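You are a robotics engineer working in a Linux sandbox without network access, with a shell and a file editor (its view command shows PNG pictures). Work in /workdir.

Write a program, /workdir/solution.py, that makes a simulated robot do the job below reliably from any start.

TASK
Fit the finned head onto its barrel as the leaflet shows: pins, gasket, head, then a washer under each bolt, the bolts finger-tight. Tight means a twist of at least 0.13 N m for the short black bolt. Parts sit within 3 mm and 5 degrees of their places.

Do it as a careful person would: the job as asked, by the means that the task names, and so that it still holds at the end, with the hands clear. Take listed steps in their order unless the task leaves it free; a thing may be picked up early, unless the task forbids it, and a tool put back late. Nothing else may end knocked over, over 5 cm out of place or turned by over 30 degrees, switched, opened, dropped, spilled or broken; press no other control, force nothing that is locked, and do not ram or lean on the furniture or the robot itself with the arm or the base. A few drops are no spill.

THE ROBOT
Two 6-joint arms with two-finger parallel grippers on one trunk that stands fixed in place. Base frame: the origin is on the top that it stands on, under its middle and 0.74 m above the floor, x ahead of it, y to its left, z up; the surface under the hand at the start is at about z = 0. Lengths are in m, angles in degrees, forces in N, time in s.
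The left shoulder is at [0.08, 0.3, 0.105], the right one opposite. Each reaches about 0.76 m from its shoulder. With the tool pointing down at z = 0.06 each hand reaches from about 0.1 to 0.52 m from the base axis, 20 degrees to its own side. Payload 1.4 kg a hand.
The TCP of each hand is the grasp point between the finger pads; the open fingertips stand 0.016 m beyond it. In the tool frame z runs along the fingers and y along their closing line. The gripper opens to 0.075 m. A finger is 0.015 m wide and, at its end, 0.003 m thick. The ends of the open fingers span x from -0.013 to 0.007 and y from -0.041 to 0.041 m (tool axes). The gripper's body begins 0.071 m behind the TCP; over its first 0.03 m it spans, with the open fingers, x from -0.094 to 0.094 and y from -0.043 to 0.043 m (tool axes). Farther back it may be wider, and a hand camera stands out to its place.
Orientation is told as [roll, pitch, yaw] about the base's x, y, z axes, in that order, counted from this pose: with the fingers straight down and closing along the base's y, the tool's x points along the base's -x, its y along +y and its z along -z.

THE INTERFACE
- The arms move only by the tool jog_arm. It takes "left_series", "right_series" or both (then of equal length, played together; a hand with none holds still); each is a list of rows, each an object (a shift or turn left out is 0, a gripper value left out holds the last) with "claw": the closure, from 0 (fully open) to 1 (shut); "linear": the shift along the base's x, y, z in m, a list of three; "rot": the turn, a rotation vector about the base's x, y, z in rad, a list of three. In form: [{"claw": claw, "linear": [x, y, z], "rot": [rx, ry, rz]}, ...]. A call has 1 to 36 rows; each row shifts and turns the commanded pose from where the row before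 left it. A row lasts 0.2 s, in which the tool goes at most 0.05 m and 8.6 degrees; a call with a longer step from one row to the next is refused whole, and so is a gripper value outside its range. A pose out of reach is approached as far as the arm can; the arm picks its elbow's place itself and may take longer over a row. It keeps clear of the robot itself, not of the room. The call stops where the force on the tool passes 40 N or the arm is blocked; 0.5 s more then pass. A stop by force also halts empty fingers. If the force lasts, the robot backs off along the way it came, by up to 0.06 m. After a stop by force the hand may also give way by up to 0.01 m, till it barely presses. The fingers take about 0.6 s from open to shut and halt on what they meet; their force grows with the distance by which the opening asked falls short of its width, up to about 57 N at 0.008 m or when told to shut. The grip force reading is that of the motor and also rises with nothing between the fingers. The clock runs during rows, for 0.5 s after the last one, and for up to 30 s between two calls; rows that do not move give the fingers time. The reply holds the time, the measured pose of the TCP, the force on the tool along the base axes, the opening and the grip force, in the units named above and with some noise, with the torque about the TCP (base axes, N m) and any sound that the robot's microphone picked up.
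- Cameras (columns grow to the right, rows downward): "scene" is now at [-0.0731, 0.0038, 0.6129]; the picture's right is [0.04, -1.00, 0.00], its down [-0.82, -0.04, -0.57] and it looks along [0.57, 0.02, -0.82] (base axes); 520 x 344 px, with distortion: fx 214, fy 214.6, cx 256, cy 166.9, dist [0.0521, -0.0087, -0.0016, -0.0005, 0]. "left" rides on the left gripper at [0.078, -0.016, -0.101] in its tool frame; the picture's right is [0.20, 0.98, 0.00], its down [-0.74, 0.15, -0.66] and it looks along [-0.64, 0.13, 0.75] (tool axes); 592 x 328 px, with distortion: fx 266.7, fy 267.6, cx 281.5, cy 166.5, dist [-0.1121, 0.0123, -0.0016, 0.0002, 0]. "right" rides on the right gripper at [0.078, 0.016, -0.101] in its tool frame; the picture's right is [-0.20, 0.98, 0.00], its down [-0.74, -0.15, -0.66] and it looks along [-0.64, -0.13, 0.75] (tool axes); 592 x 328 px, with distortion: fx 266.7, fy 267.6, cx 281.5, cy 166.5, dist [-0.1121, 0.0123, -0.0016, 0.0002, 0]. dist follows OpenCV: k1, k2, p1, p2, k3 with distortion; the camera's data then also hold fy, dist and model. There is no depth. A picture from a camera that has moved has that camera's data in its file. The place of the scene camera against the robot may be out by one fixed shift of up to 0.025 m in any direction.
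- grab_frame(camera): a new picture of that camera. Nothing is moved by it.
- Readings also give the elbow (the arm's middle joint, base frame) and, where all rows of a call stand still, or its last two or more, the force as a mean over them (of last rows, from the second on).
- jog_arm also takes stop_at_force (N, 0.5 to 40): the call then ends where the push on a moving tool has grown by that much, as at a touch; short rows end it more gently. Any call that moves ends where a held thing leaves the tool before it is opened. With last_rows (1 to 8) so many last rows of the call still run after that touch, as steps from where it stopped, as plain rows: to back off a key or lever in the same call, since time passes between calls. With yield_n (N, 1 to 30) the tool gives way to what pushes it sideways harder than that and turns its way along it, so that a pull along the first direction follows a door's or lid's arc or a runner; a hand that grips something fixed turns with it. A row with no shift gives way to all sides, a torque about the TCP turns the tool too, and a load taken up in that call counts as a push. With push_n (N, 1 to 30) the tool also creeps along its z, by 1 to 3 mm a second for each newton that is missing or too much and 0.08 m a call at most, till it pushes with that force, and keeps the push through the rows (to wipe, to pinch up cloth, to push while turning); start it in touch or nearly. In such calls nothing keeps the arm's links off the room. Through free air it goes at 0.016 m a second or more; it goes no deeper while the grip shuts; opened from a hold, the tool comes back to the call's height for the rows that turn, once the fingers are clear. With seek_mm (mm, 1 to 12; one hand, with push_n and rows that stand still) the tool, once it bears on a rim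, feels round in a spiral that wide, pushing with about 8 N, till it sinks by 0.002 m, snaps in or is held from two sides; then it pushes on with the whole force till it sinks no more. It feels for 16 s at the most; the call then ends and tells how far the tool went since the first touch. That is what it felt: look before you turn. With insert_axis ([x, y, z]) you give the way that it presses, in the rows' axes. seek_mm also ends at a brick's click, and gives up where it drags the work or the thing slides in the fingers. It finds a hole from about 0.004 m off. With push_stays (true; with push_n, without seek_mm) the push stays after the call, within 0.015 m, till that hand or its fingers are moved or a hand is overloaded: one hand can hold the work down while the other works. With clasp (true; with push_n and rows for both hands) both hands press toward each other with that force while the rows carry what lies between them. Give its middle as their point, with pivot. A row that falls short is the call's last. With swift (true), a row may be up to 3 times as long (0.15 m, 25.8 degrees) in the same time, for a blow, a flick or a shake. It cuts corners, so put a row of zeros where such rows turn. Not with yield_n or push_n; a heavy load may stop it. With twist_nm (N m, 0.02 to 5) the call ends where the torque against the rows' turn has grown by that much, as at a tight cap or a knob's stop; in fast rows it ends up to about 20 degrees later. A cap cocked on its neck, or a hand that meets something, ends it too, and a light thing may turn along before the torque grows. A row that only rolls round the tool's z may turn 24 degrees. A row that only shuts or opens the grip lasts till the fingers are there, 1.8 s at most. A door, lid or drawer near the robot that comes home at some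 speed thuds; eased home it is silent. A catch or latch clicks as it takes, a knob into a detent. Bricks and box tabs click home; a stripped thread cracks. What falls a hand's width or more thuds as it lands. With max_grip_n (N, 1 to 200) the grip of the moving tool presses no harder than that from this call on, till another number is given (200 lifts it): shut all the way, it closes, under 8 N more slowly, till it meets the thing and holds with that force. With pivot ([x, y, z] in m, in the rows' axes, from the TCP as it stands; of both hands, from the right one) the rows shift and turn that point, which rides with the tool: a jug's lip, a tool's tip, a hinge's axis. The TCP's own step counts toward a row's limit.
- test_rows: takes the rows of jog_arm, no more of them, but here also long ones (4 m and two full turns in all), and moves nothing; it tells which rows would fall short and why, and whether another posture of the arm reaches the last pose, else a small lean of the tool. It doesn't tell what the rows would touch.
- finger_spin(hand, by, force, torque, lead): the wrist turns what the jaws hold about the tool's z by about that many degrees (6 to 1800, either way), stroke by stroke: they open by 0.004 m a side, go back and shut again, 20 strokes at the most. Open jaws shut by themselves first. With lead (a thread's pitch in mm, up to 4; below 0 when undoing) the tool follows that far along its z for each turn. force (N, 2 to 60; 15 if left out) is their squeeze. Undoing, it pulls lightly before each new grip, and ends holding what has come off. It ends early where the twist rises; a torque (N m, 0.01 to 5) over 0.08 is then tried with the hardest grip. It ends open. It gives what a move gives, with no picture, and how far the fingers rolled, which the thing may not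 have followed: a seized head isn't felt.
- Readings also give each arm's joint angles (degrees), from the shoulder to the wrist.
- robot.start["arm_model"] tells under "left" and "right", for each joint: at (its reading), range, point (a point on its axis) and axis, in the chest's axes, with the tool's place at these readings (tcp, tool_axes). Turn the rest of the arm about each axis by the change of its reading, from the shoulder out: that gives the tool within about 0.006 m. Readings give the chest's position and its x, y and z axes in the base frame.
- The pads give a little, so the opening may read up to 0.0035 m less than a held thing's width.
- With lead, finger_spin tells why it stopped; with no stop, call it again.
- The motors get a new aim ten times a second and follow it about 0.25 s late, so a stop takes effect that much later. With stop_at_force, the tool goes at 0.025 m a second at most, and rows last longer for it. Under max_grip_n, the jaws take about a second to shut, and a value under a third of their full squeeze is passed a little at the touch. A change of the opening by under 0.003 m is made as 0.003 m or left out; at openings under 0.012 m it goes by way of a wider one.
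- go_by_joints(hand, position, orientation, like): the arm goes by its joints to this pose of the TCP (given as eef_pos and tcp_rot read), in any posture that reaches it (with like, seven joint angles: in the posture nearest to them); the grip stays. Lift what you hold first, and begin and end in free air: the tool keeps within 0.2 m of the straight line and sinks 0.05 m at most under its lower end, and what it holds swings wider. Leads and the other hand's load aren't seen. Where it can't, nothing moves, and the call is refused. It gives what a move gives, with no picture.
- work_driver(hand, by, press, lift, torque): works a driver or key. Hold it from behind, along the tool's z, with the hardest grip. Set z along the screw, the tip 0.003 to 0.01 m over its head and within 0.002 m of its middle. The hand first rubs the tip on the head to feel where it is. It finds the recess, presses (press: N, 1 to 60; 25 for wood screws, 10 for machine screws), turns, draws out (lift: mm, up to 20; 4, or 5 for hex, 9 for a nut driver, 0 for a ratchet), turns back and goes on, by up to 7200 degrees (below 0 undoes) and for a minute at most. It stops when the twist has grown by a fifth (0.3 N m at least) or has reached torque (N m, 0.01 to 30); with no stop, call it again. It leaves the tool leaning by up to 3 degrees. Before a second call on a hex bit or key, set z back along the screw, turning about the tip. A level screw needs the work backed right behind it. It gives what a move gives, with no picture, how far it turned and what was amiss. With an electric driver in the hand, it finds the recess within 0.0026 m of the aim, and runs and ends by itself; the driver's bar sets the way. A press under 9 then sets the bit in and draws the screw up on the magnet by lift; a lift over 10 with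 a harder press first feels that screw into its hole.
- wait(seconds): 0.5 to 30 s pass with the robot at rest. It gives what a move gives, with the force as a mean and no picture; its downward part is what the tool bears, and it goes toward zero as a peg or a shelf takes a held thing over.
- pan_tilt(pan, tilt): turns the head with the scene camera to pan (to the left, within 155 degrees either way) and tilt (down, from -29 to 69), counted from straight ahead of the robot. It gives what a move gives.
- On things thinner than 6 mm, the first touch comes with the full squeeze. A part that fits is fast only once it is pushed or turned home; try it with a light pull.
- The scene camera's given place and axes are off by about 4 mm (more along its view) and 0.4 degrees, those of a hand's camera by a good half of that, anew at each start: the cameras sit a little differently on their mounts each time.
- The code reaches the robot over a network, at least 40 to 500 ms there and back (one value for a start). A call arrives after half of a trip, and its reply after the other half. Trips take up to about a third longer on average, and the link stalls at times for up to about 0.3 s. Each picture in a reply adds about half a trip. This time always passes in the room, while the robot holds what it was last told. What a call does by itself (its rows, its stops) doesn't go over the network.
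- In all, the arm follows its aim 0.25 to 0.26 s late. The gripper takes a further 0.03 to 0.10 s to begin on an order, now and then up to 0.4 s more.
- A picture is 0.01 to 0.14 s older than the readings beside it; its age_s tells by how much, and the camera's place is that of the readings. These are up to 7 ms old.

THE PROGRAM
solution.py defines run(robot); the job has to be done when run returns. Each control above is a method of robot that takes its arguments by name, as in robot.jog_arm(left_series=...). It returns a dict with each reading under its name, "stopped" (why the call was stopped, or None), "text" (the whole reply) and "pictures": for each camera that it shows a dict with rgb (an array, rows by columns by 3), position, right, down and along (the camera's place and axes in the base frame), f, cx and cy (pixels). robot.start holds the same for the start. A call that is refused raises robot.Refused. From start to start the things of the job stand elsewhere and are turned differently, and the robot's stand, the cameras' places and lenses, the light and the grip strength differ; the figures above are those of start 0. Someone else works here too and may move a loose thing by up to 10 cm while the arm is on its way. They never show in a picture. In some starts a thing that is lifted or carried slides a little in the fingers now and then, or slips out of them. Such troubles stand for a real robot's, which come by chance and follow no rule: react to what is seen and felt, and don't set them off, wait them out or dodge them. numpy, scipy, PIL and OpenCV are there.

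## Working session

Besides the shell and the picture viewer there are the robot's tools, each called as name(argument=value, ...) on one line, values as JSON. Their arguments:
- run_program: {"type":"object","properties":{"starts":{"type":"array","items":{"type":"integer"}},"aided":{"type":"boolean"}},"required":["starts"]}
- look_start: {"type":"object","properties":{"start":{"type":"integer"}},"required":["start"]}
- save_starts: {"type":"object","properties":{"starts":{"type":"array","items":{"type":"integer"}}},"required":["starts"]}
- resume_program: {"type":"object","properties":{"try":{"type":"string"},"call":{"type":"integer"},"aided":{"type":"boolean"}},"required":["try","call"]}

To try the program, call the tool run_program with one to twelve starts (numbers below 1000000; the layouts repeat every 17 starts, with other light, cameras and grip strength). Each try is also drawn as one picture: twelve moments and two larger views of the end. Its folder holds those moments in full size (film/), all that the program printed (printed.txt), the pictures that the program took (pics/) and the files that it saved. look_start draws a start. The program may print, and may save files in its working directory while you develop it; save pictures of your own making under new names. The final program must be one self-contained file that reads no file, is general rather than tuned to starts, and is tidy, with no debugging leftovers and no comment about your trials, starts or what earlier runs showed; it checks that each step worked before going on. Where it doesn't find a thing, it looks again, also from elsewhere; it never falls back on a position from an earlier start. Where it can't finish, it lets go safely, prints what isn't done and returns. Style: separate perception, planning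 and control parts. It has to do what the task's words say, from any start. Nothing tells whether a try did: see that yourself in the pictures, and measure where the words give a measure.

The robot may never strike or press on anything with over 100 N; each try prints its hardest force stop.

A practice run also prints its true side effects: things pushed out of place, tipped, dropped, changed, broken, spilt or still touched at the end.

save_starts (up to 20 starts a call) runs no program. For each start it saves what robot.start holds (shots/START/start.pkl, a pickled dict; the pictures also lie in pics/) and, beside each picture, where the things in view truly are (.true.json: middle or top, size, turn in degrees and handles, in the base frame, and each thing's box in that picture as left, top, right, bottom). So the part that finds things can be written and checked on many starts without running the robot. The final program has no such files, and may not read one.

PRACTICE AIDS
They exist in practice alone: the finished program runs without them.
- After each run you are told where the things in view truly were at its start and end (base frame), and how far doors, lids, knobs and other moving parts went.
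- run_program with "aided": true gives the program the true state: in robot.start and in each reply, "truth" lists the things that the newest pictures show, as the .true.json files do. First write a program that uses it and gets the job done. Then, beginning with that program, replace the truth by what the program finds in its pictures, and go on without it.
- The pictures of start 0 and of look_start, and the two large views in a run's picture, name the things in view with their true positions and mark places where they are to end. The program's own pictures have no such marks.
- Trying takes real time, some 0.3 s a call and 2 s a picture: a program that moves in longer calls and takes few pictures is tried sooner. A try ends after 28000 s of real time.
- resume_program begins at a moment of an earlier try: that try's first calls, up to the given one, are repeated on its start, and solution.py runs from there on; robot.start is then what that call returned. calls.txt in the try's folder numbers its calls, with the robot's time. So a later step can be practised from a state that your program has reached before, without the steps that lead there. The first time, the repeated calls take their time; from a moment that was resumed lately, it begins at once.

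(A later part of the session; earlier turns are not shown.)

View /workdir/v/b.png

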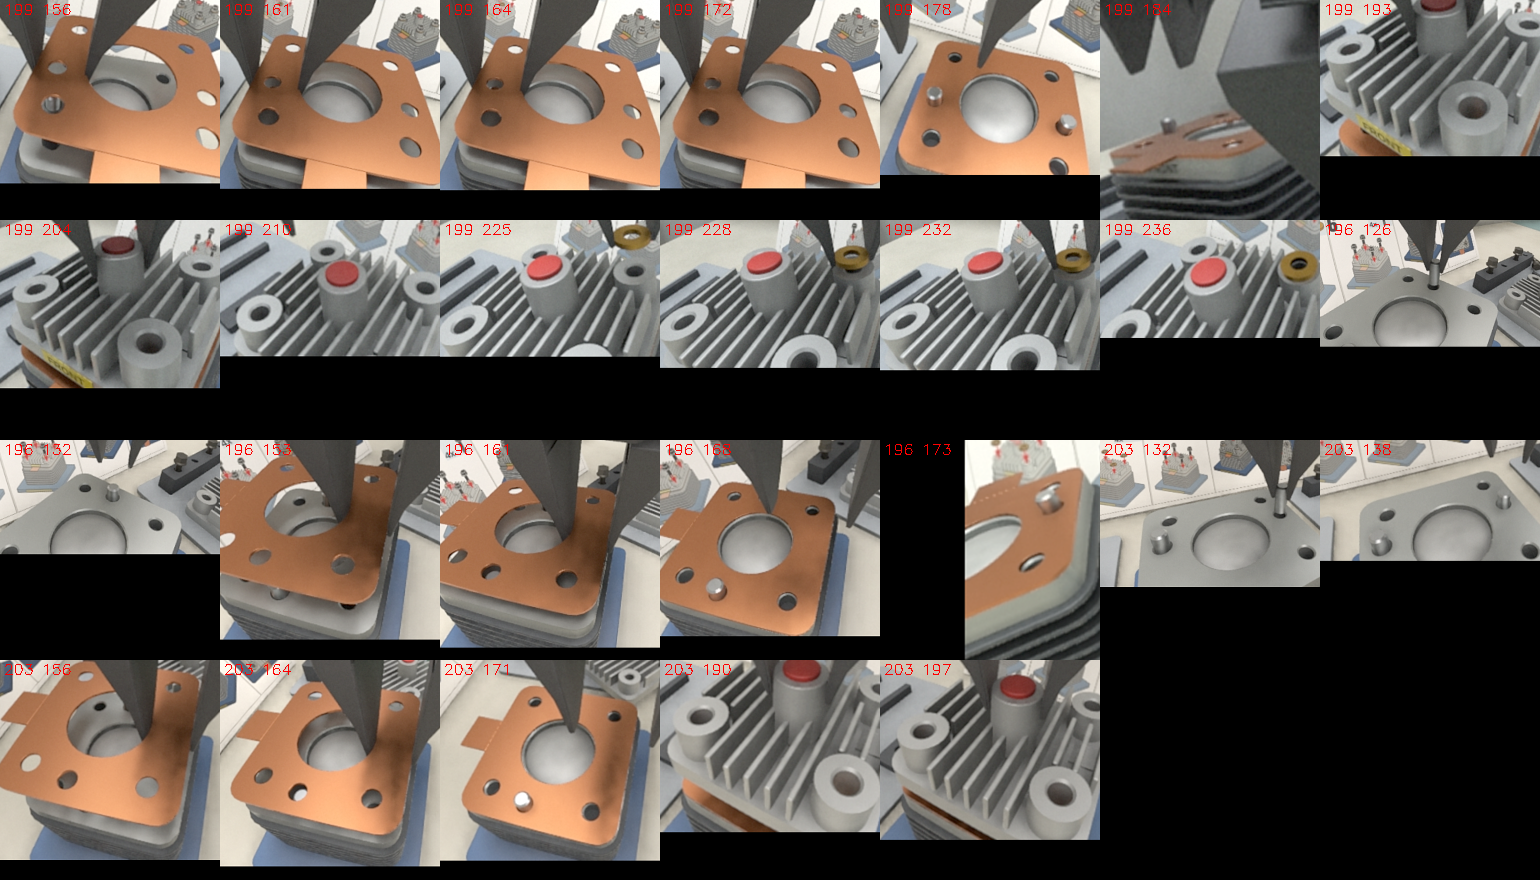

